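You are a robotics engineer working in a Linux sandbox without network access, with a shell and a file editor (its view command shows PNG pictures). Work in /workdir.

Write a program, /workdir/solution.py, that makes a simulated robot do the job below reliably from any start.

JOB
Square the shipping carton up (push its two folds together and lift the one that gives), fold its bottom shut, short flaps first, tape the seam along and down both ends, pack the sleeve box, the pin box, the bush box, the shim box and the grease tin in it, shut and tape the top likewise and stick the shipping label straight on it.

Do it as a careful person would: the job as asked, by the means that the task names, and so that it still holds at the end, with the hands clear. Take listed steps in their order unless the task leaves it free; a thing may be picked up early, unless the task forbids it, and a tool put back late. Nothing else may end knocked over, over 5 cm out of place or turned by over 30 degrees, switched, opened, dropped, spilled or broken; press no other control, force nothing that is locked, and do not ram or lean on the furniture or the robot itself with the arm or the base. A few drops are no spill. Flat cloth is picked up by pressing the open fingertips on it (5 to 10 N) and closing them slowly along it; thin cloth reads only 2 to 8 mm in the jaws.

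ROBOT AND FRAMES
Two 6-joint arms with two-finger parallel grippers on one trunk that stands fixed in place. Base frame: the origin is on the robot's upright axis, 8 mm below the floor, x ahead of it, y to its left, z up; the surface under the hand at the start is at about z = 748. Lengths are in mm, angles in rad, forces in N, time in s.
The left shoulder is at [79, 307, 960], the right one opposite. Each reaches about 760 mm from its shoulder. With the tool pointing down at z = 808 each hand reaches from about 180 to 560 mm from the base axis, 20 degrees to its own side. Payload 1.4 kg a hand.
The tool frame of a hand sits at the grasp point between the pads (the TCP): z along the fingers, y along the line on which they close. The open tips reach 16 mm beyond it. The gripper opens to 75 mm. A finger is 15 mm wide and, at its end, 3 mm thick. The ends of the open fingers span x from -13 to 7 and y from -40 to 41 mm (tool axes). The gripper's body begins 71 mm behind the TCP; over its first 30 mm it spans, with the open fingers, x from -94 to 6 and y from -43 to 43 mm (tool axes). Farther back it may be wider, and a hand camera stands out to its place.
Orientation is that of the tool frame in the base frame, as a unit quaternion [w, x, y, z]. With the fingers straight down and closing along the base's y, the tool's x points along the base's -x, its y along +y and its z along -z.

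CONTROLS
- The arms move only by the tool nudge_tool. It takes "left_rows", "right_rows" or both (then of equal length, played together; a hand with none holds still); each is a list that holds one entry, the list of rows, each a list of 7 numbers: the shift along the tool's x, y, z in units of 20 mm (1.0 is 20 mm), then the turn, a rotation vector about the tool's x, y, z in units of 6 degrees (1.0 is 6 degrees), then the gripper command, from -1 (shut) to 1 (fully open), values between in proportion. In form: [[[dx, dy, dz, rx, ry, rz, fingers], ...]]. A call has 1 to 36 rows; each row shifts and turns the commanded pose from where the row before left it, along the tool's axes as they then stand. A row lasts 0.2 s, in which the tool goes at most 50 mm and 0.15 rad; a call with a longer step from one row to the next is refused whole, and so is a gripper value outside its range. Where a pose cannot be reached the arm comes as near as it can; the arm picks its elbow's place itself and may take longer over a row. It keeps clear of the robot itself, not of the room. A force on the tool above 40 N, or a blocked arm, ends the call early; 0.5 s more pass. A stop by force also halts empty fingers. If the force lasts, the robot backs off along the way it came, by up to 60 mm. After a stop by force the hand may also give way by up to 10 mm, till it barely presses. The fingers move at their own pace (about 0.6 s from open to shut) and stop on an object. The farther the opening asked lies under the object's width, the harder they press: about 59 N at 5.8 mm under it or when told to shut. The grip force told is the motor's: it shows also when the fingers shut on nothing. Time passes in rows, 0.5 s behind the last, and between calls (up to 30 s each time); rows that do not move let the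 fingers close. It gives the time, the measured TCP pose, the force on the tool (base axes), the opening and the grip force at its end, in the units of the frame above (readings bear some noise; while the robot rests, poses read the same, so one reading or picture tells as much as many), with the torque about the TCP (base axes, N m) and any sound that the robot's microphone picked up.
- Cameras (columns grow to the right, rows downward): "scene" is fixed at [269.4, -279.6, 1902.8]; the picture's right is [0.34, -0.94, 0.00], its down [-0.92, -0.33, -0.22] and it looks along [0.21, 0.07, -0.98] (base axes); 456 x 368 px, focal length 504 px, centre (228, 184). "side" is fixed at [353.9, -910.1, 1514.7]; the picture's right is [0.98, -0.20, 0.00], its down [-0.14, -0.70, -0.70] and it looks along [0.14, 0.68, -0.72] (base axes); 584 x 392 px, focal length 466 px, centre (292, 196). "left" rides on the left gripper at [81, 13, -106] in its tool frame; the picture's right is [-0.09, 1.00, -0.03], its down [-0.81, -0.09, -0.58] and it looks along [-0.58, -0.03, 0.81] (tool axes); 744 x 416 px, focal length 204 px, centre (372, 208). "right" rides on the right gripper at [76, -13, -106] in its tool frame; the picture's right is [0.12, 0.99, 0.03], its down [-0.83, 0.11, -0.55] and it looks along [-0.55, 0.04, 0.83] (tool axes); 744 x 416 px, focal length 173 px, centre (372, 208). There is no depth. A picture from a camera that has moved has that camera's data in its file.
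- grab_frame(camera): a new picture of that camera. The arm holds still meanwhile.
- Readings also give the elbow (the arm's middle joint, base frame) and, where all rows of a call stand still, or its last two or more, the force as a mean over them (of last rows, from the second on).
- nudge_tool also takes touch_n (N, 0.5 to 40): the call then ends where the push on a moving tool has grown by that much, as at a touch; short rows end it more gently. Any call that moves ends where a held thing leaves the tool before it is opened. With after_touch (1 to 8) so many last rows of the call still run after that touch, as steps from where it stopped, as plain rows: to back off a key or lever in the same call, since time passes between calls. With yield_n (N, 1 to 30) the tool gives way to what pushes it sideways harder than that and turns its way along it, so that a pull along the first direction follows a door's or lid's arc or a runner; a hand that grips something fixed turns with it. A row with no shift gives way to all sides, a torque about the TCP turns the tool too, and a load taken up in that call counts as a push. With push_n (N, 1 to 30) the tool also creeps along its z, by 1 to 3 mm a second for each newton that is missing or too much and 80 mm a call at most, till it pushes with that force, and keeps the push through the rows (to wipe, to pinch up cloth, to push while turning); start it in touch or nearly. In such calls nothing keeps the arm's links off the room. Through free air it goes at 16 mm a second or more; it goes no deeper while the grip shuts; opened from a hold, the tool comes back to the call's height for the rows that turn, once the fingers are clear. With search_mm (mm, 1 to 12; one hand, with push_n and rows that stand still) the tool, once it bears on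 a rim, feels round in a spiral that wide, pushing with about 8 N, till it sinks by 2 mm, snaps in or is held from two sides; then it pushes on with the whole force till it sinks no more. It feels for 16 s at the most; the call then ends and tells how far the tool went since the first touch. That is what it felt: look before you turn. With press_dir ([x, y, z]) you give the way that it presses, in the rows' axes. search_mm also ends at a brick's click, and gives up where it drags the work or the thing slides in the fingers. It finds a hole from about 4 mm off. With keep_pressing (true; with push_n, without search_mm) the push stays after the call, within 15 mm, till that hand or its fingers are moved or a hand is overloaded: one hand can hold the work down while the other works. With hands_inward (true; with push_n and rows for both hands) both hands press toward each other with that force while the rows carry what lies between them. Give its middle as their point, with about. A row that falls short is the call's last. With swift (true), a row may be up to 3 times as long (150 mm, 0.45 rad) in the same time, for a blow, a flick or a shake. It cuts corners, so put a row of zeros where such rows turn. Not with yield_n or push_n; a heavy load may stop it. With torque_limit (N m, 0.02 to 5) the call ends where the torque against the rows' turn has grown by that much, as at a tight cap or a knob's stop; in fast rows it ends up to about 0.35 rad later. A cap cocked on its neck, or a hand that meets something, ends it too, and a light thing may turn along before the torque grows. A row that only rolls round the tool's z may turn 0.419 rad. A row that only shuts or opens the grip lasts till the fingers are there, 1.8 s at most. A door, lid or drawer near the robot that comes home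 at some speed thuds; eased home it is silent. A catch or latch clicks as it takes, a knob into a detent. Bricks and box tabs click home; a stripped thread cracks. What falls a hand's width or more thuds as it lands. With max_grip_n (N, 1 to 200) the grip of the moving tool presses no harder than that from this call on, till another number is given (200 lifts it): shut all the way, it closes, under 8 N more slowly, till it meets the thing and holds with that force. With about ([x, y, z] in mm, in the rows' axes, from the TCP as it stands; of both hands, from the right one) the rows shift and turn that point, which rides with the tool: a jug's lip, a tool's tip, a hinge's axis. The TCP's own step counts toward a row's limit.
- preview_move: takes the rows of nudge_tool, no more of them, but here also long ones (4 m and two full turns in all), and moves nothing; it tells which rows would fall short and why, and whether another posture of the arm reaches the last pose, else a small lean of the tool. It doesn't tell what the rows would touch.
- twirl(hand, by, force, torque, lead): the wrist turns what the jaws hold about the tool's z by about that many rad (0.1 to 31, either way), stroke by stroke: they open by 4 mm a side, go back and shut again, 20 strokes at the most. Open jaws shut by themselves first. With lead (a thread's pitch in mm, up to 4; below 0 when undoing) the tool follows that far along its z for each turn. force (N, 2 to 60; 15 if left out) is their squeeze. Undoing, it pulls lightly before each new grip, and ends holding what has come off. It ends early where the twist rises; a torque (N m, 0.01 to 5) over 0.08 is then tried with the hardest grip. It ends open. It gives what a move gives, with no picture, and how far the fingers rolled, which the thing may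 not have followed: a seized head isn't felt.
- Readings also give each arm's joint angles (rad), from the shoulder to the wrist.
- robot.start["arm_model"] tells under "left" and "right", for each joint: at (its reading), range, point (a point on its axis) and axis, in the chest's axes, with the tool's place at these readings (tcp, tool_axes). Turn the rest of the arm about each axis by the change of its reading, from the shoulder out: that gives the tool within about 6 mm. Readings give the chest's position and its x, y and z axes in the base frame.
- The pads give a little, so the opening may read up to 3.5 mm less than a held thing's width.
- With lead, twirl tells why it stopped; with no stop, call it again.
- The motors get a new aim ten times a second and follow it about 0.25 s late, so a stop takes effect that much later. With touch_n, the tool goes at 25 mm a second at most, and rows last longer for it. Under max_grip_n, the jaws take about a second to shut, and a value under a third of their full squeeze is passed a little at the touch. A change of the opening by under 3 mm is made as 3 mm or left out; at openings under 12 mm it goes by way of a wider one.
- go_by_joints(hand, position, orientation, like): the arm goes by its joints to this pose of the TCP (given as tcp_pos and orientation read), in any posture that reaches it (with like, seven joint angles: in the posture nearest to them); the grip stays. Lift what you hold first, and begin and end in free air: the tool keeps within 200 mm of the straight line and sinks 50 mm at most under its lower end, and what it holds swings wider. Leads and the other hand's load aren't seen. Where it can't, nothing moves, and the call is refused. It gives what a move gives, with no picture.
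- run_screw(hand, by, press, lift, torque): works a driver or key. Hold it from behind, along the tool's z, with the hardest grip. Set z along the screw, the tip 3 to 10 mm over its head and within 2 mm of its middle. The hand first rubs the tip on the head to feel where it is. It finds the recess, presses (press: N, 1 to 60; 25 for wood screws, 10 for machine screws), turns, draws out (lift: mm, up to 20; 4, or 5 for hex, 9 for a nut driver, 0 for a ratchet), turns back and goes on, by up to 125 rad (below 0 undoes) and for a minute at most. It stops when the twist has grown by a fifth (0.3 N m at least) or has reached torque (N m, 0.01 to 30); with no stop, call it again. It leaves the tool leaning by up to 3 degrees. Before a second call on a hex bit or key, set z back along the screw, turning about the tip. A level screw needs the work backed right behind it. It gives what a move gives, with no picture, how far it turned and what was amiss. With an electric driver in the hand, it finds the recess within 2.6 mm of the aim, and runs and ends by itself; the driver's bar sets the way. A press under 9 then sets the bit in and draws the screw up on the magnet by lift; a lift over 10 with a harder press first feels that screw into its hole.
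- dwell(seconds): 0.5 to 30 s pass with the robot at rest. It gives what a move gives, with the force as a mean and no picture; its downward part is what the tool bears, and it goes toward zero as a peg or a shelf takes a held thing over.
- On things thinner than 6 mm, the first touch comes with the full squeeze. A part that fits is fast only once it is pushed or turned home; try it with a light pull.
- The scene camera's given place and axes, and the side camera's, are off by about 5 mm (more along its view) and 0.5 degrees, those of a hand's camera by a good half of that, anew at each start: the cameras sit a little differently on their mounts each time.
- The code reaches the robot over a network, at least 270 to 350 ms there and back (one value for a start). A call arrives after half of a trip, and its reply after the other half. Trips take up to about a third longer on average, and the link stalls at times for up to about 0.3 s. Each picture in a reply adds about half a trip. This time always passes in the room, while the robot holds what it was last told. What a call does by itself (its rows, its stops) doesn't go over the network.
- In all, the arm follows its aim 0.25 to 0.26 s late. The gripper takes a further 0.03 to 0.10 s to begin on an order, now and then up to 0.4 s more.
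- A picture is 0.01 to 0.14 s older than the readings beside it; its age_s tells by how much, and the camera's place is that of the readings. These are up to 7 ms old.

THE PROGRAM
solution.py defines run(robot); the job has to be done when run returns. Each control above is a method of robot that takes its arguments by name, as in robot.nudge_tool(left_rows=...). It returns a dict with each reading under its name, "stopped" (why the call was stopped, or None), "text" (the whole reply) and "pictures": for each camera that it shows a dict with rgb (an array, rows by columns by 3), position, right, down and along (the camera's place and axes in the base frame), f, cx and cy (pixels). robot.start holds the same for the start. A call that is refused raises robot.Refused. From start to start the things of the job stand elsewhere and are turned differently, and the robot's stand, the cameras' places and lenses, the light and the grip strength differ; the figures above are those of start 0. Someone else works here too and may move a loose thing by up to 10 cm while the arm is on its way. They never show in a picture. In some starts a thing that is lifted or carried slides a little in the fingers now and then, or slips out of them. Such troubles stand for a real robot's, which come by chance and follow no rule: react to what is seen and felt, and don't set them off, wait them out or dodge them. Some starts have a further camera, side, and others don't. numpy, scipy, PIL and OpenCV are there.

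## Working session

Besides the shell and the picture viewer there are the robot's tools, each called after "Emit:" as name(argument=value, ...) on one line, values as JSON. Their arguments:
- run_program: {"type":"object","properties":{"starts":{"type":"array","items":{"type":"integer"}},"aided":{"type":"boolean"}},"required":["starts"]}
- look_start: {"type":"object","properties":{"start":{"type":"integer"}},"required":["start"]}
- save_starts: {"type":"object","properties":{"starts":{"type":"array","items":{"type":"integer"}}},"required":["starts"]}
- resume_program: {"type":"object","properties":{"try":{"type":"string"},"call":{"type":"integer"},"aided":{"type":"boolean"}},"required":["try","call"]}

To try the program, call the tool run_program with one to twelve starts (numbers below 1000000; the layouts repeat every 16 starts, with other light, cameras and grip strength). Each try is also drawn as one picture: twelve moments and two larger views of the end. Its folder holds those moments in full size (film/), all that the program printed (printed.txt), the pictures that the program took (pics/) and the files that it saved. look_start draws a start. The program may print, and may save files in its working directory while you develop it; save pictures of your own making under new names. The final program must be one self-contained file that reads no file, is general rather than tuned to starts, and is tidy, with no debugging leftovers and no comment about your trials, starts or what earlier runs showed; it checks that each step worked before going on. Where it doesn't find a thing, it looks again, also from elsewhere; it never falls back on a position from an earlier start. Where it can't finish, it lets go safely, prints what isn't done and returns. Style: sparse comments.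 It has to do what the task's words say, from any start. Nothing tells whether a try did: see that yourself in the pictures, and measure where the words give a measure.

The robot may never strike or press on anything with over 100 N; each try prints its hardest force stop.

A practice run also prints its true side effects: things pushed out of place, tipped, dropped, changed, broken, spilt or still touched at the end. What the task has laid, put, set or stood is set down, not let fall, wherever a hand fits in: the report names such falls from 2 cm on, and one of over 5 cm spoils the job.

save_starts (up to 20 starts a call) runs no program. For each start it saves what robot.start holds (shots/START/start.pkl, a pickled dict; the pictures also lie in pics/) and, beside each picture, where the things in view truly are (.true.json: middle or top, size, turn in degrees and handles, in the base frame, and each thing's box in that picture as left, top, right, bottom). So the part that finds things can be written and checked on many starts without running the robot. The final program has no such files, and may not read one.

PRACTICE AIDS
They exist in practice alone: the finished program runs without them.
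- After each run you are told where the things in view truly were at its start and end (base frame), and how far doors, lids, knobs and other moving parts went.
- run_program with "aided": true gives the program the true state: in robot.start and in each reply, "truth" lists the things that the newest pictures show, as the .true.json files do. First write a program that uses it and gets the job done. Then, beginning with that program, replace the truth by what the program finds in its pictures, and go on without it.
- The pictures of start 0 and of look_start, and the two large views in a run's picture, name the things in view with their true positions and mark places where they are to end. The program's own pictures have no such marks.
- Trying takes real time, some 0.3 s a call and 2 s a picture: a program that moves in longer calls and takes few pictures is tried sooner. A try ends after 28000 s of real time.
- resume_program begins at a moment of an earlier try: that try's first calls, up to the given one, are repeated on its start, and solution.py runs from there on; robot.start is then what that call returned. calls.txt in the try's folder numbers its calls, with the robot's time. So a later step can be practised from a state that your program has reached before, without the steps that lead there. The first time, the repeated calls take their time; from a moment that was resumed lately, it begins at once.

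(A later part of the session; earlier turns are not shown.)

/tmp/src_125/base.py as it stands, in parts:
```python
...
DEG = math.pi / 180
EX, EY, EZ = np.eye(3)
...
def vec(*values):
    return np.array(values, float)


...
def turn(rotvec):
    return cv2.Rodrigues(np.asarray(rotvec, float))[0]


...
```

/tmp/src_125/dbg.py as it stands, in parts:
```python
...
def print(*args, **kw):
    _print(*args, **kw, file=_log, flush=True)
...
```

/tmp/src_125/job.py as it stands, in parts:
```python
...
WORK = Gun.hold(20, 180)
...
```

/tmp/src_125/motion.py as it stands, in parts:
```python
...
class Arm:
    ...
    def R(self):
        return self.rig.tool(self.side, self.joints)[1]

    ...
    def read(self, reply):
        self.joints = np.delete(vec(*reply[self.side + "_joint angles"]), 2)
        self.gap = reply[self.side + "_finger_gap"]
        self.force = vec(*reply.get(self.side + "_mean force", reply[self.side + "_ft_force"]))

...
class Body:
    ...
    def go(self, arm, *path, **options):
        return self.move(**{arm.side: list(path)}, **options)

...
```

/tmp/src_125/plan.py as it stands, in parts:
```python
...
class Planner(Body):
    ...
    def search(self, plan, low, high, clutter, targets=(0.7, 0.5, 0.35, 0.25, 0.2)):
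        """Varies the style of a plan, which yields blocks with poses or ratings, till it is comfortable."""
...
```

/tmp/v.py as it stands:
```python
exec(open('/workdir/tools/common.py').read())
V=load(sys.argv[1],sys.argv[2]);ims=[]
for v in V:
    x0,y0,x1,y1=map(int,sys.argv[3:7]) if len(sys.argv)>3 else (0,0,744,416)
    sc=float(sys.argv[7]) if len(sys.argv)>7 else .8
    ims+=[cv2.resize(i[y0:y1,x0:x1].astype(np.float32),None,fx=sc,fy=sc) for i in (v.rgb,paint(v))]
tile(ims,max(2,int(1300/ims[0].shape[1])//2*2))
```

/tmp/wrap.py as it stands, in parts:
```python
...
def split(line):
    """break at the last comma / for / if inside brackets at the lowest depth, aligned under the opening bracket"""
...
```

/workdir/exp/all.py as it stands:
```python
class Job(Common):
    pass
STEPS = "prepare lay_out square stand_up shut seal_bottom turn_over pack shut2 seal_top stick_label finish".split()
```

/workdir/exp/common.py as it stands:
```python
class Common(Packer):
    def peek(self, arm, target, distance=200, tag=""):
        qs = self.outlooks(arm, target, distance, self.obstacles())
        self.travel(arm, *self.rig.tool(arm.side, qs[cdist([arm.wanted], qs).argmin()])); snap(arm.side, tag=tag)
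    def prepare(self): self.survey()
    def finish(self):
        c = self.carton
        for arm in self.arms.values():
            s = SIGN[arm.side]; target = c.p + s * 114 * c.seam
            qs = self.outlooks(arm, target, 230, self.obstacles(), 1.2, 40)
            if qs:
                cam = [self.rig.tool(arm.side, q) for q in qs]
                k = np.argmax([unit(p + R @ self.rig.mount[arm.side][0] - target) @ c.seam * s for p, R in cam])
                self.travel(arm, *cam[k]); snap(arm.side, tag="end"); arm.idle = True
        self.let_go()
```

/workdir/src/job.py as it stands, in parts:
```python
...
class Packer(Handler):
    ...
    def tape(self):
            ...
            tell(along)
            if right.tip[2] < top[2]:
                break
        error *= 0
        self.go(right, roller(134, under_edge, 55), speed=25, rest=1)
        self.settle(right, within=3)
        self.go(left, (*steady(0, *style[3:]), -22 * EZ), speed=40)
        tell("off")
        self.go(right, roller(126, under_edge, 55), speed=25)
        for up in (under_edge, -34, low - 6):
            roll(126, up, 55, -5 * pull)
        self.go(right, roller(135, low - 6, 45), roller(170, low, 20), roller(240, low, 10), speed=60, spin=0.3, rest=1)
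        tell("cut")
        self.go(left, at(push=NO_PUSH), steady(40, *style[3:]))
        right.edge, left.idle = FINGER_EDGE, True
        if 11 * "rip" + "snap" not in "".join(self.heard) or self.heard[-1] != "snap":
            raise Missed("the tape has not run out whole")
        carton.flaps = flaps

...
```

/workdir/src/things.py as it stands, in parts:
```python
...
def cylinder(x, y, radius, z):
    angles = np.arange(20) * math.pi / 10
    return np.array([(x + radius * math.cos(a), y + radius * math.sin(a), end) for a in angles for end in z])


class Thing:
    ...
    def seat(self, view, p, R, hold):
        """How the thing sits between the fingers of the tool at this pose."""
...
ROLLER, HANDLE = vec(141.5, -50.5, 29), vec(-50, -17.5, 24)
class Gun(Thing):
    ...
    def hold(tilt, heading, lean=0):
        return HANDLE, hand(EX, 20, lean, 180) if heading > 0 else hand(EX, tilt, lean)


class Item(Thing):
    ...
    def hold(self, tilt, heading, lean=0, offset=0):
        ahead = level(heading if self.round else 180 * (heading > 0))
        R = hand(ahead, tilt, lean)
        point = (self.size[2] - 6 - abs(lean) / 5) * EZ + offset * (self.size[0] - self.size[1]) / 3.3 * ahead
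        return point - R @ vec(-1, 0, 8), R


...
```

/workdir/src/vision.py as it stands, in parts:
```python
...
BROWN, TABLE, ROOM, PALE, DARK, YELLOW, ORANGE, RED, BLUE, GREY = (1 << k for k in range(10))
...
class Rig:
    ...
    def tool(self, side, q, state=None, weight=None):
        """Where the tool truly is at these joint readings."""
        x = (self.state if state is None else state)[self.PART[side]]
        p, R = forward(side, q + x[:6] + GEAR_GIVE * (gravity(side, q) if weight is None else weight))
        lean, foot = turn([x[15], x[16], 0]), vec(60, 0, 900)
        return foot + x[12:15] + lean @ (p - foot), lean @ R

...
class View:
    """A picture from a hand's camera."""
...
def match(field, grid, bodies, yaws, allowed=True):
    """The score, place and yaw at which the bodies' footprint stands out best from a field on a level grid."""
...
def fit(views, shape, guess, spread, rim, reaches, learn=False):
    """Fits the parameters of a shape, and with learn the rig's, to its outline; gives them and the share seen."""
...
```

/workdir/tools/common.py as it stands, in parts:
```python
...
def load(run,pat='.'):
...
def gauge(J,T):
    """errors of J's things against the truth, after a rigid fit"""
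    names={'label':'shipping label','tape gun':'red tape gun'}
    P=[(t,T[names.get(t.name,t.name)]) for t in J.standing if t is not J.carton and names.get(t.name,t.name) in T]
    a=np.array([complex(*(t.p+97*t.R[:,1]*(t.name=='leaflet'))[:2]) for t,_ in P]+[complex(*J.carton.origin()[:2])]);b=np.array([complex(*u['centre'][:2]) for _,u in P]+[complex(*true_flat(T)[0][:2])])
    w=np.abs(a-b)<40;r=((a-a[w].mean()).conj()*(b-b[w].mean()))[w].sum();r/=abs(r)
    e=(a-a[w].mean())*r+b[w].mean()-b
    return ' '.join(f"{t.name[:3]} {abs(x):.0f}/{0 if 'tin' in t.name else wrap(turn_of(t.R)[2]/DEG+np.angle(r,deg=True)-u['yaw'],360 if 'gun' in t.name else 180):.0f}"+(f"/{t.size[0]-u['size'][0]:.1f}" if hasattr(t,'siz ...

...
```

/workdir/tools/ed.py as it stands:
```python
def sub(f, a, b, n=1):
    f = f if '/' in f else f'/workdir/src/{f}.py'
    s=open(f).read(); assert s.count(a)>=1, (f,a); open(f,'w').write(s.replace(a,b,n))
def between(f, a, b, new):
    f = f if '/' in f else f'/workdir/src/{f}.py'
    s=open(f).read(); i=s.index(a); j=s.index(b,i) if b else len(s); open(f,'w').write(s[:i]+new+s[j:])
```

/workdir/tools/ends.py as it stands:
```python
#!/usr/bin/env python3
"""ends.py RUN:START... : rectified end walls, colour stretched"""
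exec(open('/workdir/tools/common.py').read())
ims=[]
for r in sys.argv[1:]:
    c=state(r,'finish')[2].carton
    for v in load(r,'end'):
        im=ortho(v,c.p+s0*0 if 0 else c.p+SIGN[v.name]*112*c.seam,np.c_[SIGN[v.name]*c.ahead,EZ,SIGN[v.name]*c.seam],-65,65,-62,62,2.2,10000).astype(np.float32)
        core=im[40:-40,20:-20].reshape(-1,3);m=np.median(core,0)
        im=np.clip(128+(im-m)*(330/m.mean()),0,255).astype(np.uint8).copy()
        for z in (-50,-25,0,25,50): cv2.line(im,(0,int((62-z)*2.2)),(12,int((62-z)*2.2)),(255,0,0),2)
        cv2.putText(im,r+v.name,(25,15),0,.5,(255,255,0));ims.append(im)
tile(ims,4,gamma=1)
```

```bash
cd /workdir; sed -n 151,190p runs/126_start268/log.txt | cut -c1-130 | grep -v "^  1[01]"; cat tools/tr.py | head -30
```

```text
watch [ 450.4 -253.1  868.7] [-3.2 -2.1] 0.8 89.0 [51. 89. 49. 88.] [0.74, 0.69] w=89.2 in [462, -249, 906, -49] tilt 90
take the tape gun [180.] 0.9 
  hover 0.71 [ 1.3 -0.6  0. ]
  down [-2.3  2.4 -3.6]
  took -0.2 [ 1.1 -0.6 -2.9] [13.3 -1.8 21.7] tilt 0
tape the seam [ 63.3  20.   59.7  50.   30.  -45.7  65.2 -18.4] 0.98 
  raised 30102 0.035 [ 1.6 -1.8  4.9] [13.8 -1.2 19.7] tilt 4
  seat [-2.7 -5.2 -1.5] 0.67
  on [-119.8  -54.4    0.5]  in [463, -249, 906, -49] tilt 90 []
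  (-126, -10) [-116.3  -10.2   -1.1]  in [461, -247, 907, -49] tilt 90 ['heard: rip']
  over [-76.6  19.6   1.3]  in [462, -248, 906, -49] tilt 90 ['heard: rip']
  top [-75.8   7.1  -1.9]  in [462, -248, 906, -49] tilt 90 ['heard: rip']
  (-80, 12) [-75.4   5.9  -2.2]  in [462, -248, 906, -49] tilt 90 []
  (-45, 12) [-50.7   5.9  -1.1]  in [462, -248, 906, -49] tilt 90 ['heard: rip, rip']
  (0, 12) [-1.9  5.3 -2.4]  in [462, -248, 906, -49] tilt 90 ['heard: rip, rip']
  (50, 12) [48.9  5.4 -2.1]  in [462, -248, 906, -49] tilt 90 ['heard: rip, rip, rip']
  (88, 12) [87.2  5.6 -2.1]  in [462, -248, 906, -49] tilt 90 ['heard: rip, rip']
  off [137.1 -26.    0.4]  in [462, -248, 906, -49] tilt 90 []
  (126, np.float64(-23.36262213862267)) [115.9 -19.   -5.3]  in [462, -248, 906, -49] tilt 90 ['heard: rip']
  (126, -34) [116.6 -30.5  -1.7]  in [462, -248, 906, -49] tilt 90 ['heard: rip']
  (126, -57) [116.  -56.1  -1.7]  in [462, -248, 906, -49] tilt 90 ['heard: rip']
  cut [243.  -56.1   5.6]  in [462, -249, 906, -49] tilt 90 ['heard: snap']
move the tape gun [ 27.2   6.4   0.1 -33.3 -16.7  -2. ] 0.89 
  seat [-0.   5.7  4.7] 0.63
  put [ 0.3 -0.6  1.2]
watch [ 450.  -253.1  868.7] [-0.5 -0. ] 0.1 89.3 [90. 90. 90. 90.] [0.9, 0.86, 0.83] w=89.2 in [462, -249, 906, -49] tilt 90
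== seal_bottom call 488 t 1062 ...(snap)....(snap)................(snap)
move the carton [80.   0.   8.6 33.8 25.8  0.   0.2] 0.9 
w=89.2 in [449, -193, 906, -81] tilt 90 [-4.5 -2.8  1.8] [-3.   5.8 -1.4]
watch [ 438.  -198.4  868.7] [-2.   1.6] 0.3 89.4 [90. 90. 90. 90.] [0.9, 0.86, 0.86] w=89.2 in [450, -194, 906, -81] tilt 90
move the carton [78.5 21.3  0.  24.5 47.5 55.   0.5] 0.73 
  roll 1 ltf=0.0 rtf=? ftf=? ktf=? in [467, -190, 923, -80] tilt 101 [-2.5 -3.5  3. ] [-0.3  3.4  1.4]
  roll 2 ltf=0.0 rtf=? ftf=? ktf=? in [485, -188, 930, -81] tilt 115 [-0.4 -3.3  6.7] [-0.6  2.9  1. ]
  roll 3 ltf=0.0 rtf=? ftf=? ktf=? in [498, -186, 921, -81] tilt 130 [ 0.7 -2.6  5.6] [-1.4  3.2  2.4]
  roll 4 ltf=0.0 rtf=? ftf=1.1 ktf=? in [510, -182, 898, -80] tilt 145 [ 0.  -2.4  5.7] [0.9 3.9 4.7]
  roll 5 ltf=0.0 rtf=? ftf=1.1 ktf=? in [516, -181, 864, -80] tilt 161 [-1.1 -2.4  4.4] [1.2 4.4 5.6]
  roll 6 ltf=0.0 rtf=? ftf=1.1 ktf=? in [517, -180, 819, -79] tilt 179 [-2.5 -3.   0.3] [-2.1  4.1 -1. ]
w=89.2 in [517, -180, 819, -79] tilt 179 [-2.5 -3.   0.3] [-2.1  4.1 -1. ]
#!/usr/bin/env python3
"""tr.py RUN:START FROM TO [names...] : per call tool lag, push, gap and truths"""
exec(open('/workdir/tools/common.py').read())
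r,st=sys.argv[1].split(':');d=f'/workdir/runs/{int(r):03d}_start{st}'
J=state(sys.argv[1],sorted(glob.glob(d+'/mark_*'),key=os.path.getmtime)[-1].split('mark_')[1][:-4])[2]
f=open(d+'/trace.pkl','rb');I=lambda v:str(np.round(v).astype(int).tolist()).replace(' ','')
while True:
    try: n,arms,tr=pickle.load(f)
    except EOFError: break
    if not int(sys.argv[2])<=n<=int(sys.argv[3]): continue
    o=[]
    for s,(q,w,push,gap) in arms.items():
        if '-'+s[0] in sys.argv: continue
        p=J.rig.tool(s,q)[0];o.append(f"{s[0]}{I(p)} lag{I(p-J.rig.tool(s,w)[0])}"+(f" F{I(push)}" if push.any() else '')+f" g{gap:.1f}")
    for nm in sys.argv[4:]:
        t=[v for k,v in tr.items() if k.endswith(nm)]
        if t: t=t[0];o.append(f"{nm}:{I(t.get('centre',t.get('top')))} {t.get('now',t.get('yaw')):.0f}/{t.get('tilt','')}")
    print(n,*o)
```

```bash
cd /workdir && cat > /tmp/a.py <<'E'
import glob,re
for f in sorted(glob.glob('runs/12[0-9]*/log.txt')+glob.glob('runs/119*/log.txt')):
    t=open(f).read()
    for m in re.finditer(r'  seat \[([^\]]*)\] ([\d.]+)\n(  on .*?\n  cut [^\n]*)',t,re.S):
        L=m.group(3).split('\n')
        if any('MISSED' in l for l in L): continue
        seq=' '.join((''.join(x[0] for x in re.findall('rip|snap',l)) or '-') for l in L)
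        z=[re.search(r'\[([^\]]*)\]',l).group(1).split()[1] for l in L if re.match(r'  \((-80|-45|0|50), 12',l)]
        if re.sub(' -','',seq[:26]).count('r')<8 or 's' in seq[:-1] or abs(float(m.group(1).split()[2]))>3: print(f[5:17],m.group(1),m.group(2),*z,seq)
E
python3 /tmp/a.py; tools/ends.py 126:268 126:267
```

```text
119_start236  0.1 -3.7 -2.  0.72 8. 8.4 8.6 8.1 r r - r - rr rr rrr rr r - - r - r srs
121_start243 -1.6 -2.   3.4 0.62 8.3 8.2 8.1 9.1 - r - r - r rr rrr rr r - - r r r s
121_start243  2.2 -2.6  3.6 0.71 8. 8.5 8.8 8.7 r r - r - r rr rrr rr r - - r r r s
123_start252 -1.8 -1.9  3.1 0.66 7.5 8.2 7.2 6.3 r r - r - r rr rrr rr r - - r r r s
126_start268 -9.7 -0.8  5.2 0.55 16.5 17.3 15.4 13.8 - r - - r r - srr rr - - - - - - - s
126_start268 -1.4  1.5  3.8 0.65 9.3 8.9 9. 8.2 r r - r - r rrr rrr rr r - - r r r s
```

View /workdir/v/m.png

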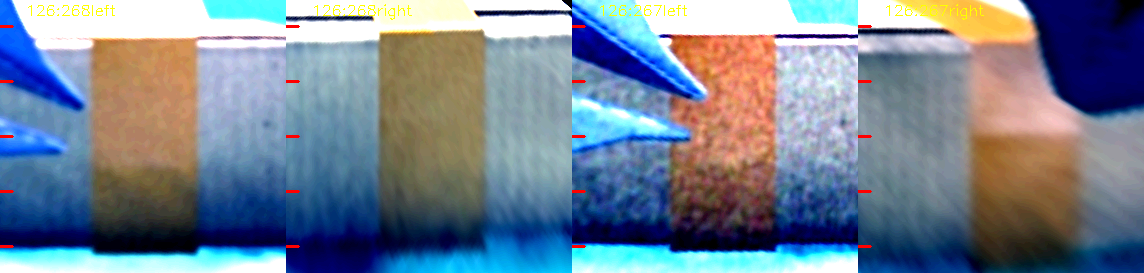

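```bash
cd /workdir && cat tools/seatbench.py; grep -n "^==" runs/126_start268/log.txt | cut -c1-60; ls runs/126_start268/d | awk -F_ '$1>330 && $1<490' | tr '\n' ' '
```

```text
exec(open('/workdir/tools/common.py').read())
O=pickle.load(open('/tmp/seats.pkl','rb'));H={o['a']:o['tints'] for o in pickle.load(open('/tmp/hovers.pkl','rb'))};G={g.name:g for g in goods()};out=[];both=Item.aspects
for o in O:
    if o['a'] not in H or (o['tilt'] or 0)>20: continue
    f=glob.glob(rundir(o['a'])+'/d/%04d_*'%o['n'])[0];r=pickle.load(open(f,'rb'));rig=object.__new__(Rig);vars(rig).update(r['rig']);rig.tints=H[o['a']];cam=next(iter(r['pictures']))
    v=View(rig,cam,r['pictures'][cam],o['gap']);it=copy.copy(G[o['name']]);it.scale=o['scale']
    Rt=frame(EZ,cross(o['R0'][:,1],EZ));A=Rt.T@o['R0'];hold=((it.size[2]/2*EZ-A@o['now'])*(1,0,1),A);row=[]
    for asp in (Thing.aspects,both):
        Item.aspects=asp;got=[];note=lambda t,x,s:got.append((*x,s));h=it.seat(v,o['p'],o['R'],hold);row.append((*got[0],h is not hold))
    out.append((o,row))
np.set_printoptions(precision=2)
for nm in G:
    A=np.array([r for o,r in out if o['name']==nm]);E=np.linalg.norm(A[:,:,:2],axis=2)
    print(nm[:5],len(A),'seen',A[:,:,3].mean(0),'err',E.mean(0),'max accepted',(E*A[:,:,4]).max(0),'n>10',(E*A[:,:,4]>10).sum(0))
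for o,r in out:
    r=np.array(r)
    if (np.linalg.norm(r[:,:2],axis=1)*r[:,4]).max()>10: print(o['a'],o['n'],o['name'][:4],r[:,[0,1,3,4]].round(1).tolist())
15:== prepare call 53 t 105 
28:== lay_out call 98 t 200 
81:== square call 249 t 497 
87:== stand_up call 266 t 547 
107:== shut call 311 t 662 
179:== seal_bottom call 488 t 1062 ...(snap)....(snap)......
197:== turn_over call 541 t 1192 
257:== pack call 745 t 1577 
283:== shut2 call 797 t 1709 
326:== seal_top call 906 t 1958 ................(snap)
331:== stick_label call 953 t 2061 
332:== finish call 964 t 2084 
0331_left.pkl 0333_right.pkl 0338_right.pkl 0340_right.pkl 0342_right.pkl 0351_right.pkl 0354_right.pkl 0361_right.pkl 0370_right.pkl 0380_right.pkl 0382_right.pkl 0415_right.pkl 0423_right.pkl 0425_left.pkl 0427_right.pkl 0437_right.pkl 0445_right.pkl 0447_right.pkl 0477_right.pkl 0484_right.pkl 0486_left.pkl 
```

```bash
cd /workdir && OMP_NUM_THREADS=1 python3 /tmp/v.py 126:268 '^0(370|380|382|437|445|447)' 150 0 600 416 0.5
```

```text
(no output)
```

View /workdir/v/m.png

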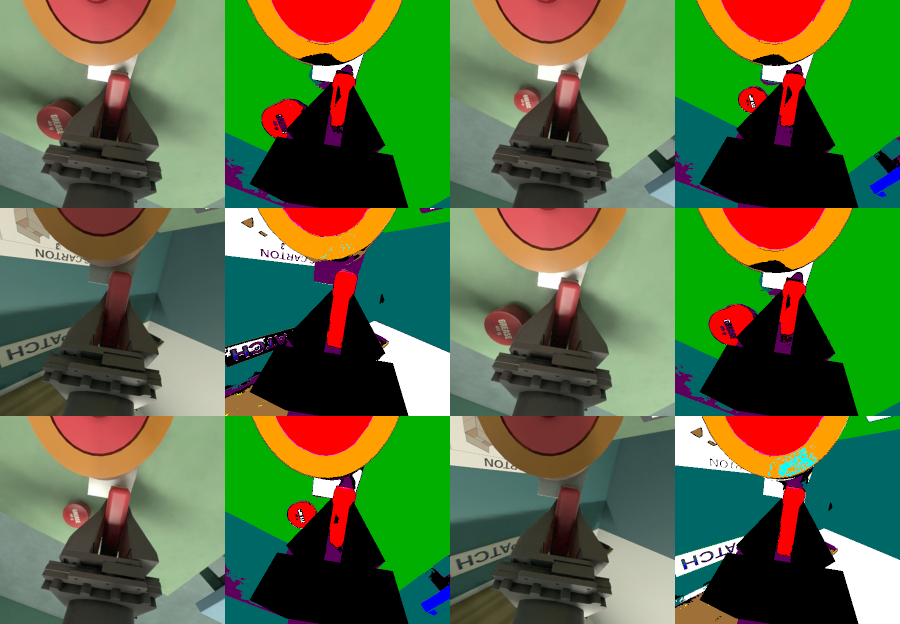

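```bash
cd /workdir && cat > tools/gundata.py <<'E'
exec(open('/workdir/tools/common.py').read())
out=[]
for d in sorted(glob.glob('/workdir/runs/1[0-9][0-9]_*')):
    a=os.path.basename(d).replace('_start',':')
    if int(a[:3])<104 or not os.path.exists(d+'/trace.pkl'): continue
    h=open(d+'/trace.pkl','rb');tr=[]
    while True:
        try: tr.append(pickle.load(h))
        except Exception: break
    files=[os.path.basename(f) for f in sorted(glob.glob(d+'/d/*_right.pkl'))];recs=[]
    for f in files:
        n=int(f[:4]);t=[x for x in tr if x[0]<=n and 'right' in x[1]]
        if not t or abs(t[-1][1]['right'][3]-22)>3: recs.append(None);continue
        r=pickle.load(open(d+'/d/'+f,'rb'));T={t['name']:t for t in r['truth']}
        recs.append(dict(a=a,n=n,r=r,T=T,q=t[-1][1]['right'][0],gap=t[-1][1]['right'][3]) if 'red tape gun' in T else None)
    for k,x in enumerate(recs):
        if x and k>1 and x['T']['red tape gun'].get('tilt',0)>60 and recs[k-1] and recs[k-2]: out.append(recs[k-2:k+1])
pickle.dump(out,open('/tmp/guns.pkl','wb'));print(len(out))
E
OMP_NUM_THREADS=1 python3 tools/gundata.py; cat > tools/gunbench.py <<'E'
exec(open('/workdir/tools/common.py').read())
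O=pickle.load(open('/tmp/guns.pkl','rb'))
def mk(o):
    rig=object.__new__(Rig);vars(rig).update(o['r']['rig']);v=View(rig,'right',o['r']['pictures']['right'],o['gap']);return (v,*rig.tool('right',o['q']))
def roller(hold): return ((ROLLER-hold[0])@hold[1]@WORK[1].T-(ROLLER-WORK[0]))[::2]
def truth(g,s):
    (v0,p0,R0),(v,p,R)=mk(g),mk(s);G0,G=R0@WORK[1].T,R@WORK[1].T
    off=vec(*g['T']['red tape gun']['centre'])-(p0+G0@(vec(0,0,29)-WORK[0]))
    dz=off[2];off[2]=0
    c=(vec(*s['T']['red tape gun']['centre'])-off-(p+G@(vec(0,0,29)-WORK[0])))@G
    a=(s['T']['red tape gun']['tilt']*DEG-math.acos(G[2,2]))*np.sign(G[2,0])
    return vec(c[0],c[2]+141*a,a/DEG)
if __name__=='__main__':
  gun=Gun();rows=[]
  for g,_,s in O:
    got=[];note=lambda t,x,se:got.append((*x,se))
    h0=gun.seat(*mk(g),WORK);h=gun.seat(*mk(s),WORK)
    rows.append(np.r_[truth(g,s),roller(h),got[0],got[1]])
  A=np.array(rows);np.save('/tmp/gunA.npy',A)
  print('truth mean/sd',A[:,:3].mean(0),A[:,:3].std(0),'err mean/sd',(A[:,3:5]-A[:,:2]).mean(0),(A[:,3:5]-A[:,:2]).std(0))
  for (g,_,s),r in zip(O,A):
    if abs(r[4]-r[1])>9 or abs(r[1])>14: print(s['a'],s['n'],r[:3],r[3:5],r[5:9],r[9:])
E
OMP_NUM_THREADS=1 python3 tools/gunbench.py
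```

```text
79
truth mean/sd [ 2.8 -0.7 -0.1] [4.  4.1 1.1] err mean/sd [-2.5 -0.3] [3.8 4.4]
116:222 689 [ 3.  -0.5 -0.1] [ 2.6 15.9] [-1.5  4.2  0.7  0.8] [-2.7 -4.2 -5.7  0.5]
118:235 321 [ 10.7 -16.1  -4.3] [  3.8 -14.2] [-0.9  1.3  1.9  0.8] [-3.2 -2.7  3.8  0.6]
120:243 322 [1.5 3.2 0.6] [ -0.2 -10.3] [-0.2  0.1  2.6  0.6] [-0.5  1.7  3.6  0.5]
121:243 737 [ 1.4 -4.6 -2.3] [ -1.2 -15.5] [ 1.9 -1.2  1.8  0.6] [ 2.1 -2.4  3.7  0.7]
126:268 382 [ 13.7 -10.9  -3.9] [0. 0.] [-1.4  3.4  1.3  0.7] [-9.7 -0.7  5.2  0.6]
126:268 447 [  7.3 -12.1  -3. ] [4.1 1.2] [-1.7  2.6  0.9  0.7] [-2.7 -5.2 -1.6  0.7]
```

```bash
cd /workdir && cat > /tmp/a.py <<'E'
__name__='x';exec(open('/workdir/tools/gunbench.py').read())
gun=Gun();A=np.load('/tmp/gunA.npy')
def slid(x,hold=WORK):
    axes = hold[1] @ turn(x[2] * EY); return hold[0] + axes @ (x[0], 0, x[1]), axes
def hub(o,spread,rad=37):
    v,p,R=mk(o)
    def shape(x):
        point,axes=slid(x);return [p-v.rig.table*EZ+(cylinder(35,7,rad,(56,57))-point)@axes@R.T]
    x,s=fit([v],shape,(0,0,0),spread,(RED,ORANGE|YELLOW|BROWN),(25,18,12,7,4,3));return np.r_[x/(1,1,DEG),s]
def rep(t,X):
    E=np.array([roller(slid(x[:3]*(1,1,DEG))) for x in X])-A[:,:2]
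    print(t,'mean',E.mean(0),'sd',E.std(0),'worst',np.sort(np.abs(E[:,1]))[-6:]);return E
rep('none',0*A);rep('plain',A[:,9:]);rep('diff',A[:,9:]-A[:,5:9])
for sp in ((6,6,6*DEG),(8,3,3*DEG)):
    B=np.array([[hub(g,sp),hub(s,sp)] for g,_,s in O])
    rep('hub',B[:,1]);E=rep('hubdiff',B[:,1]-B[:,0]);print(np.sort(B[:,:,3],axis=0)[[0,1,2,5,10,40]].T)
for k in np.argsort(-np.abs(A[:,1]))[:5].tolist()+np.argsort(-np.abs(E[:,1]))[:5].tolist(): print(O[k][2]['a'],O[k][2]['n'],A[k,:3],E[k],B[k,0],B[k,1])
E
OMP_NUM_THREADS=1 python3 /tmp/a.py
```

```text
none mean [-2.8  0.7] sd [4.  4.1] worst [ 8.  10.5 10.9 11.6 12.1 16.1]
plain mean [-2.3 -2. ] sd [3.2 4.4] worst [ 9.   9.4 10.8 13.4 13.5 16.4]
diff mean [-2.7 -1. ] sd [3.8 5.5] worst [11.8 12.1 12.2 12.7 13.5 14.2]
hub mean [-5.  -5.4] sd [3.5 5.1] worst [12.3 12.4 12.4 15.2 19.3 21.7]
hubdiff mean [-3.6 -2.7] sd [4.  6.4] worst [12.9 13.6 13.8 14.3 17.1 17.7]
[[0.4 0.4 0.6 0.7 0.7 0.8]
 [0.4 0.4 0.6 0.7 0.7 0.9]]
hub mean [-4.3 -3.4] sd [3.5 4.4] worst [10.7 10.9 11.1 13.  13.7 17.1]
hubdiff mean [-3.1 -1.5] sd [3.8 4.5] worst [ 9.6 10.6 11.3 11.3 12.4 13.1]
[[0.4 0.4 0.6 0.6 0.7 0.8]
 [0.3 0.4 0.5 0.7 0.7 0.8]]
118:235 321 [ 10.7 -16.1  -4.3] [-8.4 11.3] [-0.1  3.3  3.8  0.9] [-1.5  0.6  4.6  0.9]
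126:268 447 [  7.3 -12.1  -3. ] [-6.   2.8] [ 0.2  1.7 -0.6  0.8] [-0.8  0.8  2.1  0.9]
123:248 339 [  1.5 -11.6  -3.9] [-0.1  0.1] [ 0.1  0.3 -0.1  0.9] [-1.  -0.9  3.1  0.9]
126:268 382 [ 13.7 -10.9  -3.9] [-4.6  3.7] [ 0.2  2.  -0.7  0.9] [-8.1 -1.5  1.3  0.9]
123:252 693 [  6.6 -10.5  -2.9] [-5.3  1. ] [0.7 2.3 2.4 0.7] [ 0.3 -0.4  4.6  0.7]
126:264 288 [-2.1 -0.6  0.7] [ 3.7 13.1] [2.5 6.1 5.6 0.7] [1.3 0.6 0.4 0.7]
119:240 836 [-5.  -1.7  0.2] [  2.3 -12.4] [ 2.1 -3.1 -0.7  0.7] [0.8 6.1 6.2 0.8]
118:235 321 [ 10.7 -16.1  -4.3] [-8.4 11.3] [-0.1  3.3  3.8  0.9] [-1.5  0.6  4.6  0.9]
118:237 620 [ 0.6  2.7 -0.1] [ -3.4 -11.3] [ 2.9  0.9 -0.2  0.7] [3.5 7.  4.  0.8]
118:237 289 [5.2 1.6 0.2] [ -8.6 -10.6] [ 1.5 -2.8 -1.6  0.8] [1.6 6.  3.6 0.8]
```

```bash
cd /workdir && cat > /tmp/a.py <<'E'
import glob,re,collections
C=collections.defaultdict(list)
for f in sorted(glob.glob('runs/1[0-9][0-9]*/log.txt')):
    if int(f[5:8])<104: continue
    t=open(f).read()
    for m in re.finditer(r'  seat \[([^\]]*)\] ([\d.]+)\n(  on .*?\n  cut [^\n]*)',t,re.S):
        b=m.group(3)
        if 'MISSED' in b: continue
        parts=re.split(r'\n  over|\n  off|\n  cut',b)
        key=' '.join(re.sub('r+',lambda x:str(len(x[0])),''.join(x[0] for x in re.findall('rip|snap',l))) or '-' for l in parts)
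        C[key].append(f[5:17].replace('_start',':').strip('/l'))
for k,v in sorted(C.items(),key=lambda x:-len(x[1])): print(k,'|',len(v),*v[:3])
E
python3 /tmp/a.py
```

```text
2 11 3 s | 18 104:500 104:97 107:210
1 11 3 s | 13 104:104 104:500 104:501
2 10 3 s | 13 107:213 116:215 116:229
1 12 3 s | 8 116:218 118:233 118:235
1 11 2 s | 7 104:97 118:237 119:241
2 12 3 s | 6 104:500 107:210 119:239
2 10 2 s | 4 104:500 104:500 107:213
1 10 3 s | 4 104:500 116:221 121:243
1 12 2 s | 4 116:222 123:252 126:263
2 9 2 s | 3 104:104 104:500 126:260
2 11 2 s | 2 116:218 119:235
2 12 2 s | 2 126:263 126:264
1s1s2 8 3 s | 1 104:501
2 11 2 s1s | 1 119:236
2 9 3 s | 1 119:238
1 13 2 s | 1 126:261
1 2s4 - s | 1 126:268
```

```bash
cd /workdir && cat > /tmp/e.py <<'E'
exec(open('/workdir/tools/ed.py').read())
sub('job','''        self.go(right, roller(126, under_edge, 55), speed=25)
''','''        self.go(right, roller(126, under_edge, 55), speed=25)
        last_end = slice(len(self.heard), None)
''')
sub('job','''"".join(self.heard) or self.heard[-1] != "snap":''','''"".join(self.heard) or self.heard[last_end][-2:] != ["rip", "snap"]:''')
E
python3 /tmp/e.py; ./build.py final && python3 tools/lint.py && OMP_NUM_THREADS=1 ./dry.py 5 | tail -1 | cut -c1-200; ./build.py exp/all.py
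```

```text
once []
undefined set()
2353 lines; >125: 0 max 120
['# It turns under the fingertips only while it slides.']
5 site[94.   4.4  1.3]0.61 sli squ squ5 sta fol3 fol mov4 TA tap TA tap TA tap TA tap TA tap FAIL seal_bottom: the tape has not run out whole 318c 893s cpu44
```

Emit:
run_program(starts=[269,271,272,273,274,275,276,277,280,283,284,285], aided=true)

```text
start 269: the program ran to its end; ended at 1734 s after 753 calls; force stops 0; side effects: none; picture: runs/127_start269/film.png
truly, at the start (base frame, mm): shipping carton middle [320.0, -278.0, 733.0], turned -86.0 degrees; sleeve box middle [295.0, 148.0, 745.0], turned 82.0 degrees; shipping carton inside top [278.0, -281.0, 810.0], turned -86.0 degrees; pin box middle [274.0, -9.0, 745.0], turned -126.0 degrees; bush box middle [305.0, -85.0, 747.0], turned -161.0 degrees; shim box middle [399.0, 52.0, 744.0], turned 124.0 degrees; grease tin middle [394.0, 139.0, 745.0], turned -50.0 degrees; shipping label middle [522.0, -1.0, 807.0], turned -99.0 degrees; shipping carton left wall middle [318.0, -243.0, 740.0], turned to 2.0 degrees (shut 90.0, open 0.0); shipping carton left bottom flap middle [236.0, -249.0, 740.0], turned to 0.0 degrees (shut 90.0, open 0.0); shipping carton left top flap middle [400.0, -237.0, 740.0], turned to 0.0 degrees (shut 90.0, open 0.0); shipping carton front bottom flap middle [234.0, -284.0, 733.0], turned to 0.0 degrees (shut 90.0, open 0.0); shipping carton front top flap middle [407.0, -272.0, 733.0], turned to 0.0 degrees (shut 90.0, open 0.0); shipping carton back wall middle [331.0, -428.0, 742.0], turned to 178.0 degrees (shut 90.0, open 0.0); shipping carton back bottom flap middle [244.0, -434.0, 742.0], turned to 0.0 degrees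 (shut 90.0, open 0.0); shipping carton back top flap middle [417.0, -422.0, 742.0], turned to 0.0 degrees (shut 90.0, open 0.0)
truly, at the end (base frame, mm): shipping carton middle [526.0, -165.0, 781.0], turned -50.0 degrees; sleeve box middle [436.0, -181.0, 752.0], turned 129.0 degrees; shipping carton inside top [468.0, -214.0, 739.0], turned -50.0 degrees; pin box middle [495.0, -254.0, 752.0], turned 129.0 degrees; bush box middle [418.0, -162.0, 781.0], turned -51.0 degrees; shim box middle [504.0, -271.0, 778.0], turned -51.0 degrees; grease tin middle [462.0, -220.0, 779.0], turned -96.0 degrees; shipping label middle [491.0, -187.0, 832.0], turned -140.0 degrees; shipping carton back top flap middle [438.0, -238.0, 829.0], turned to 90.2 degrees (shut 90.0, open 0.0); shipping carton back wall middle [408.0, -263.0, 781.0], turned to 90.0 degrees (shut 90.0, open 0.0); shipping carton right top flap middle [515.0, -270.0, 826.0], turned to 90.0 degrees (shut 90.0, open 0.0); shipping carton left top flap middle [420.0, -157.0, 826.0], turned to 90.0 degrees (shut 90.0, open 0.0); shipping carton back bottom flap middle [438.0, -238.0, 733.0], turned to 90.0 degrees (shut 90.0, open 0.0); shipping carton front top flap middle [497.0, -189.0, 829.0], turned to 90.3 degrees (shut 90.0, open 0.0); shipping carton left wall middle [396.0, -128.0, 781.0], turned to 90.0 degrees (shut 90.0, open 0.0); shipping carton left bottom flap middle [420.0, -157.0, 737.0], turned to 89.7 degrees (shut 90.0, open 0.0)
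truly, parts that move: shipping carton left wall turns from 90 (shut) to 0 (open) degrees: 2 at the start, 2 to 135 on the way, 90 at the end; shipping carton left bottom flap turns from 90 (shut) to 0 (open) degrees: 0 at the start, 0 to 149 on the way, 89.7 at the end; shipping carton left top flap turns from 90 (shut) to 0 (open) degrees: 0 at the start, 0 to 111.4 on the way, 90 at the end; shipping carton front bottom flap turns from 90 (shut) to 0 (open) degrees: 0 at the start, -0.2 to 90.3 on the way, 90 at the end; shipping carton front top flap turns from 90 (shut) to 0 (open) degrees: 0 at the start, -0.5 to 90.3 on the way, 90.3 at the end; shipping carton back wall turns from 90 (shut) to 0 (open) degrees: 178 at the start, 45 to 178 on the way, 90 at the end; shipping carton back bottom flap turns from 90 (shut) to 0 (open) degrees: 0 at the start, -1.3 to 90.3 on the way, 90 at the end; shipping carton back top flap turns from 90 (shut) to 0 (open) degrees: 0 at the start, 0 to 90.3 on the way, 90.2 at the end

start 271: the program ran to its end; ended at 1902 s after 843 calls; force stops 0; side effects: none; picture: runs/127_start271/film.png
truly, at the start (base frame, mm): shipping carton middle [508.0, -172.0, 739.0], turned -105.0 degrees; sleeve box middle [316.0, -39.0, 753.0], turned -126.0 degrees; shipping carton inside top [467.0, -161.0, 816.0], turned -105.0 degrees; pin box middle [378.0, 89.0, 753.0], turned 8.0 degrees; bush box middle [392.0, 238.0, 755.0], turned -2.0 degrees; shim box middle [538.0, 181.0, 751.0], turned -29.0 degrees; grease tin middle [413.0, 13.0, 753.0], turned 114.0 degrees; shipping label middle [561.0, 33.0, 813.0], turned -92.0 degrees; shipping carton front bottom flap middle [425.0, -150.0, 739.0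], turned to 0.0 degrees (shut 90.0, open 0.0); shipping carton left bottom flap middle [437.0, -117.0, 746.0], turned to 0.0 degrees (shut 90.0, open 0.0); shipping carton back bottom flap middle [386.0, -295.0, 748.0], turned to 0.0 degrees (shut 90.0, open 0.0); shipping carton left wall middle [517.0, -138.0, 746.0], turned to 2.0 degrees (shut 90.0, open 0.0); shipping carton right bottom flap middle [381.0, -330.0, 742.0], turned to -0.0 degrees (shut 90.0, open 0.0); shipping carton back wall middle [470.0, -317.0, 748.0], turned to 178.0 degrees (shut 90.0, open 0.0); shipping carton right wall middle [461.0, -351.0, 742.0], turned to 2.0 degrees (shut 90.0, open 0.0); shipping carton left top flap middle [597.0, -159.0, 746.0], turned to 0.0 degrees (shut 90.0, open 0.0)
truly, at the end (base frame, mm): shipping carton middle [504.0, -166.0, 787.0], turned -51.0 degrees; sleeve box middle [412.0, -175.0, 760.0], turned 130.0 degrees; shipping carton inside top [444.0, -214.0, 745.0], turned -51.0 degrees; pin box middle [476.0, -258.0, 760.0], turned -49.0 degrees; bush box middle [403.0, -165.0, 792.0], turned -50.0 degrees; shim box middle [486.0, -269.0, 789.0], turned -50.0 degrees; grease tin middle [446.0, -217.0, 790.0], turned -43.0 degrees; shipping label middle [472.0, -190.0, 838.0], turned -141.0 degrees; shipping carton back top flap middle [413.0, -238.0, 835.0], turned to 90.1 degrees (shut 90.0, open 0.0); shipping carton back wall middle [384.0, -262.0, 787.0], turned to 89.5 degrees (shut 90.0, open 0.0); shipping carton right top flap middle [491.0, -271.0, 832.0], turned to 90.0 degrees (shut 90.0, open 0.0); shipping carton left top flap middle [397.0, -157.0, 832.0], turned to 90.0 degrees (shut 90.0, open 0.0); shipping carton right wall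 middle [514.0, -301.0, 787.0], turned to 90.5 degrees (shut 90.0, open 0.0); shipping carton back bottom flap middle [413.0, -238.0, 739.0], turned to 90.0 degrees (shut 90.0, open 0.0); shipping carton front top flap middle [474.0, -190.0, 835.0], turned to 90.3 degrees (shut 90.0, open 0.0); shipping carton right bottom flap middle [491.0, -271.0, 743.0], turned to 89.7 degrees (shut 90.0, open 0.0)
truly, parts that move: shipping carton front bottom flap turns from 90 (shut) to 0 (open) degrees: 0 at the start, 0 to 90.3 on the way, 90 at the end; shipping carton left bottom flap turns from 90 (shut) to 0 (open) degrees: 0 at the start, 0 to 152.2 on the way, 89.7 at the end; shipping carton back bottom flap turns from 90 (shut) to 0 (open) degrees: 0 at the start, -1.4 to 90.3 on the way, 90 at the end; shipping carton left wall turns from 90 (shut) to 0 (open) degrees: 2 at the start, 2 to 92.5 on the way, 90.5 at the end; shipping carton right bottom flap turns from 90 (shut) to 0 (open) degrees: -0 at the start, -2.1 to 150 on the way, 89.7 at the end; shipping carton back wall turns from 90 (shut) to 0 (open) degrees: 178 at the start, 45 to 178 on the way, 89.5 at the end; shipping carton right wall turns from 90 (shut) to 0 (open) degrees: 2 at the start, 2 to 135 on the way, 90.5 at the end; shipping carton left top flap turns from 90 (shut) to 0 (open) degrees: 0 at the start, -1.5 to 104.2 on the way, 90 at the end

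start 272: the program ran to its end; ended at 59 s after 30 calls; force stops 0; side effects: none; picture: runs/127_start272/film.png
truly, at the start (base frame, mm): shipping carton middle [536.0, -312.0, 749.0], turned -112.0 degrees; sleeve box middle [539.0, -131.0, 762.0], turned 173.0 degrees; shipping carton inside top [496.0, -296.0, 826.0], turned -112.0 degrees; pin box middle [407.0, 14.0, 762.0], turned -2.0 degrees; bush box middle [411.0, 147.0, 764.0], turned 132.0 degrees; shim box middle [615.0, 108.0, 761.0], turned -66.0 degrees; grease tin middle [473.0, -54.0, 762.0], turned -70.0 degrees; shipping label middle [618.0, -21.0, 823.0], turned -89.0 degrees; shipping carton front bottom flap middle [455.0, -280.0, 749.0], turned to 0.0 degrees (shut 90.0, open 0.0); shipping carton left bottom flap middle [472.0, -249.0, 756.0], turned to 0.0 degrees (shut 90.0, open 0.0); shipping carton back bottom flap middle [400.0, -419.0, 758.0], turned to 0.0 degrees (shut 90.0, open 0.0); shipping carton right bottom flap middle [391.0, -453.0, 752.0], turned to -0.0 degrees (shut 90.0, open 0.0); shipping carton left wall middle [549.0, -279.0, 756.0], turned to 2.0 degrees (shut 90.0, open 0.0); shipping carton back wall middle [480.0, -451.0, 758.0], turned to 178.0 degrees (shut 90.0, open 0.0); shipping carton left top flap middle [625.0, -310.0, 756.0], turned to 0.0 degrees (shut 90.0, open 0.0); shipping carton front top flap middle [616.0, -344.0, 749.0], turned to 0.0 degrees (shut 90.0, open 0.0)
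truly, at the end (base frame, mm): shipping carton middle [536.0, -312.0, 749.0], turned -112.0 degrees; sleeve box middle [539.0, -131.0, 762.0], turned 173.0 degrees; shipping carton inside top [496.0, -296.0, 826.0], turned -112.0 degrees; pin box middle [407.0, 14.0, 762.0], turned -2.0 degrees; bush box middle [411.0, 147.0, 764.0], turned 132.0 degrees; shim box middle [615.0, 108.0, 761.0], turned -66.0 degrees; grease tin middle [473.0, -54.0, 762.0], turned -70.0 degrees; shipping label middle [618.0, -21.0, 823.0], turned -89.0 degrees; shipping carton back bottom flap middle [400.0, -419.0, 758.0], turned to 0.0 degrees (shut 90.0, open 0.0); shipping carton back wall middle [480.0, -451.0, 758.0], turned to 178.0 degrees (shut 90.0, open 0.0); shipping carton front bottom flap middle [455.0, -280.0, 749.0], turned to 0.0 degrees (shut 90.0, open 0.0); shipping carton left bottom flap middle [472.0, -249.0, 756.0], turned to 0.0 degrees (shut 90.0, open 0.0); shipping carton back top flap middle [560.0, -483.0, 758.0], turned to 0.0 degrees (shut 90.0, open 0.0); shipping carton left wall middle [549.0, -279.0, 756.0], turned to 2.0 degrees (shut 90.0, open 0.0); red tape gun middle [505.0, -648.0, 777.0], turned -47.0 degrees; shipping carton front top flap middle [616.0, -344.0, 749.0], turned to 0.0 degrees (shut 90.0, open 0.0)
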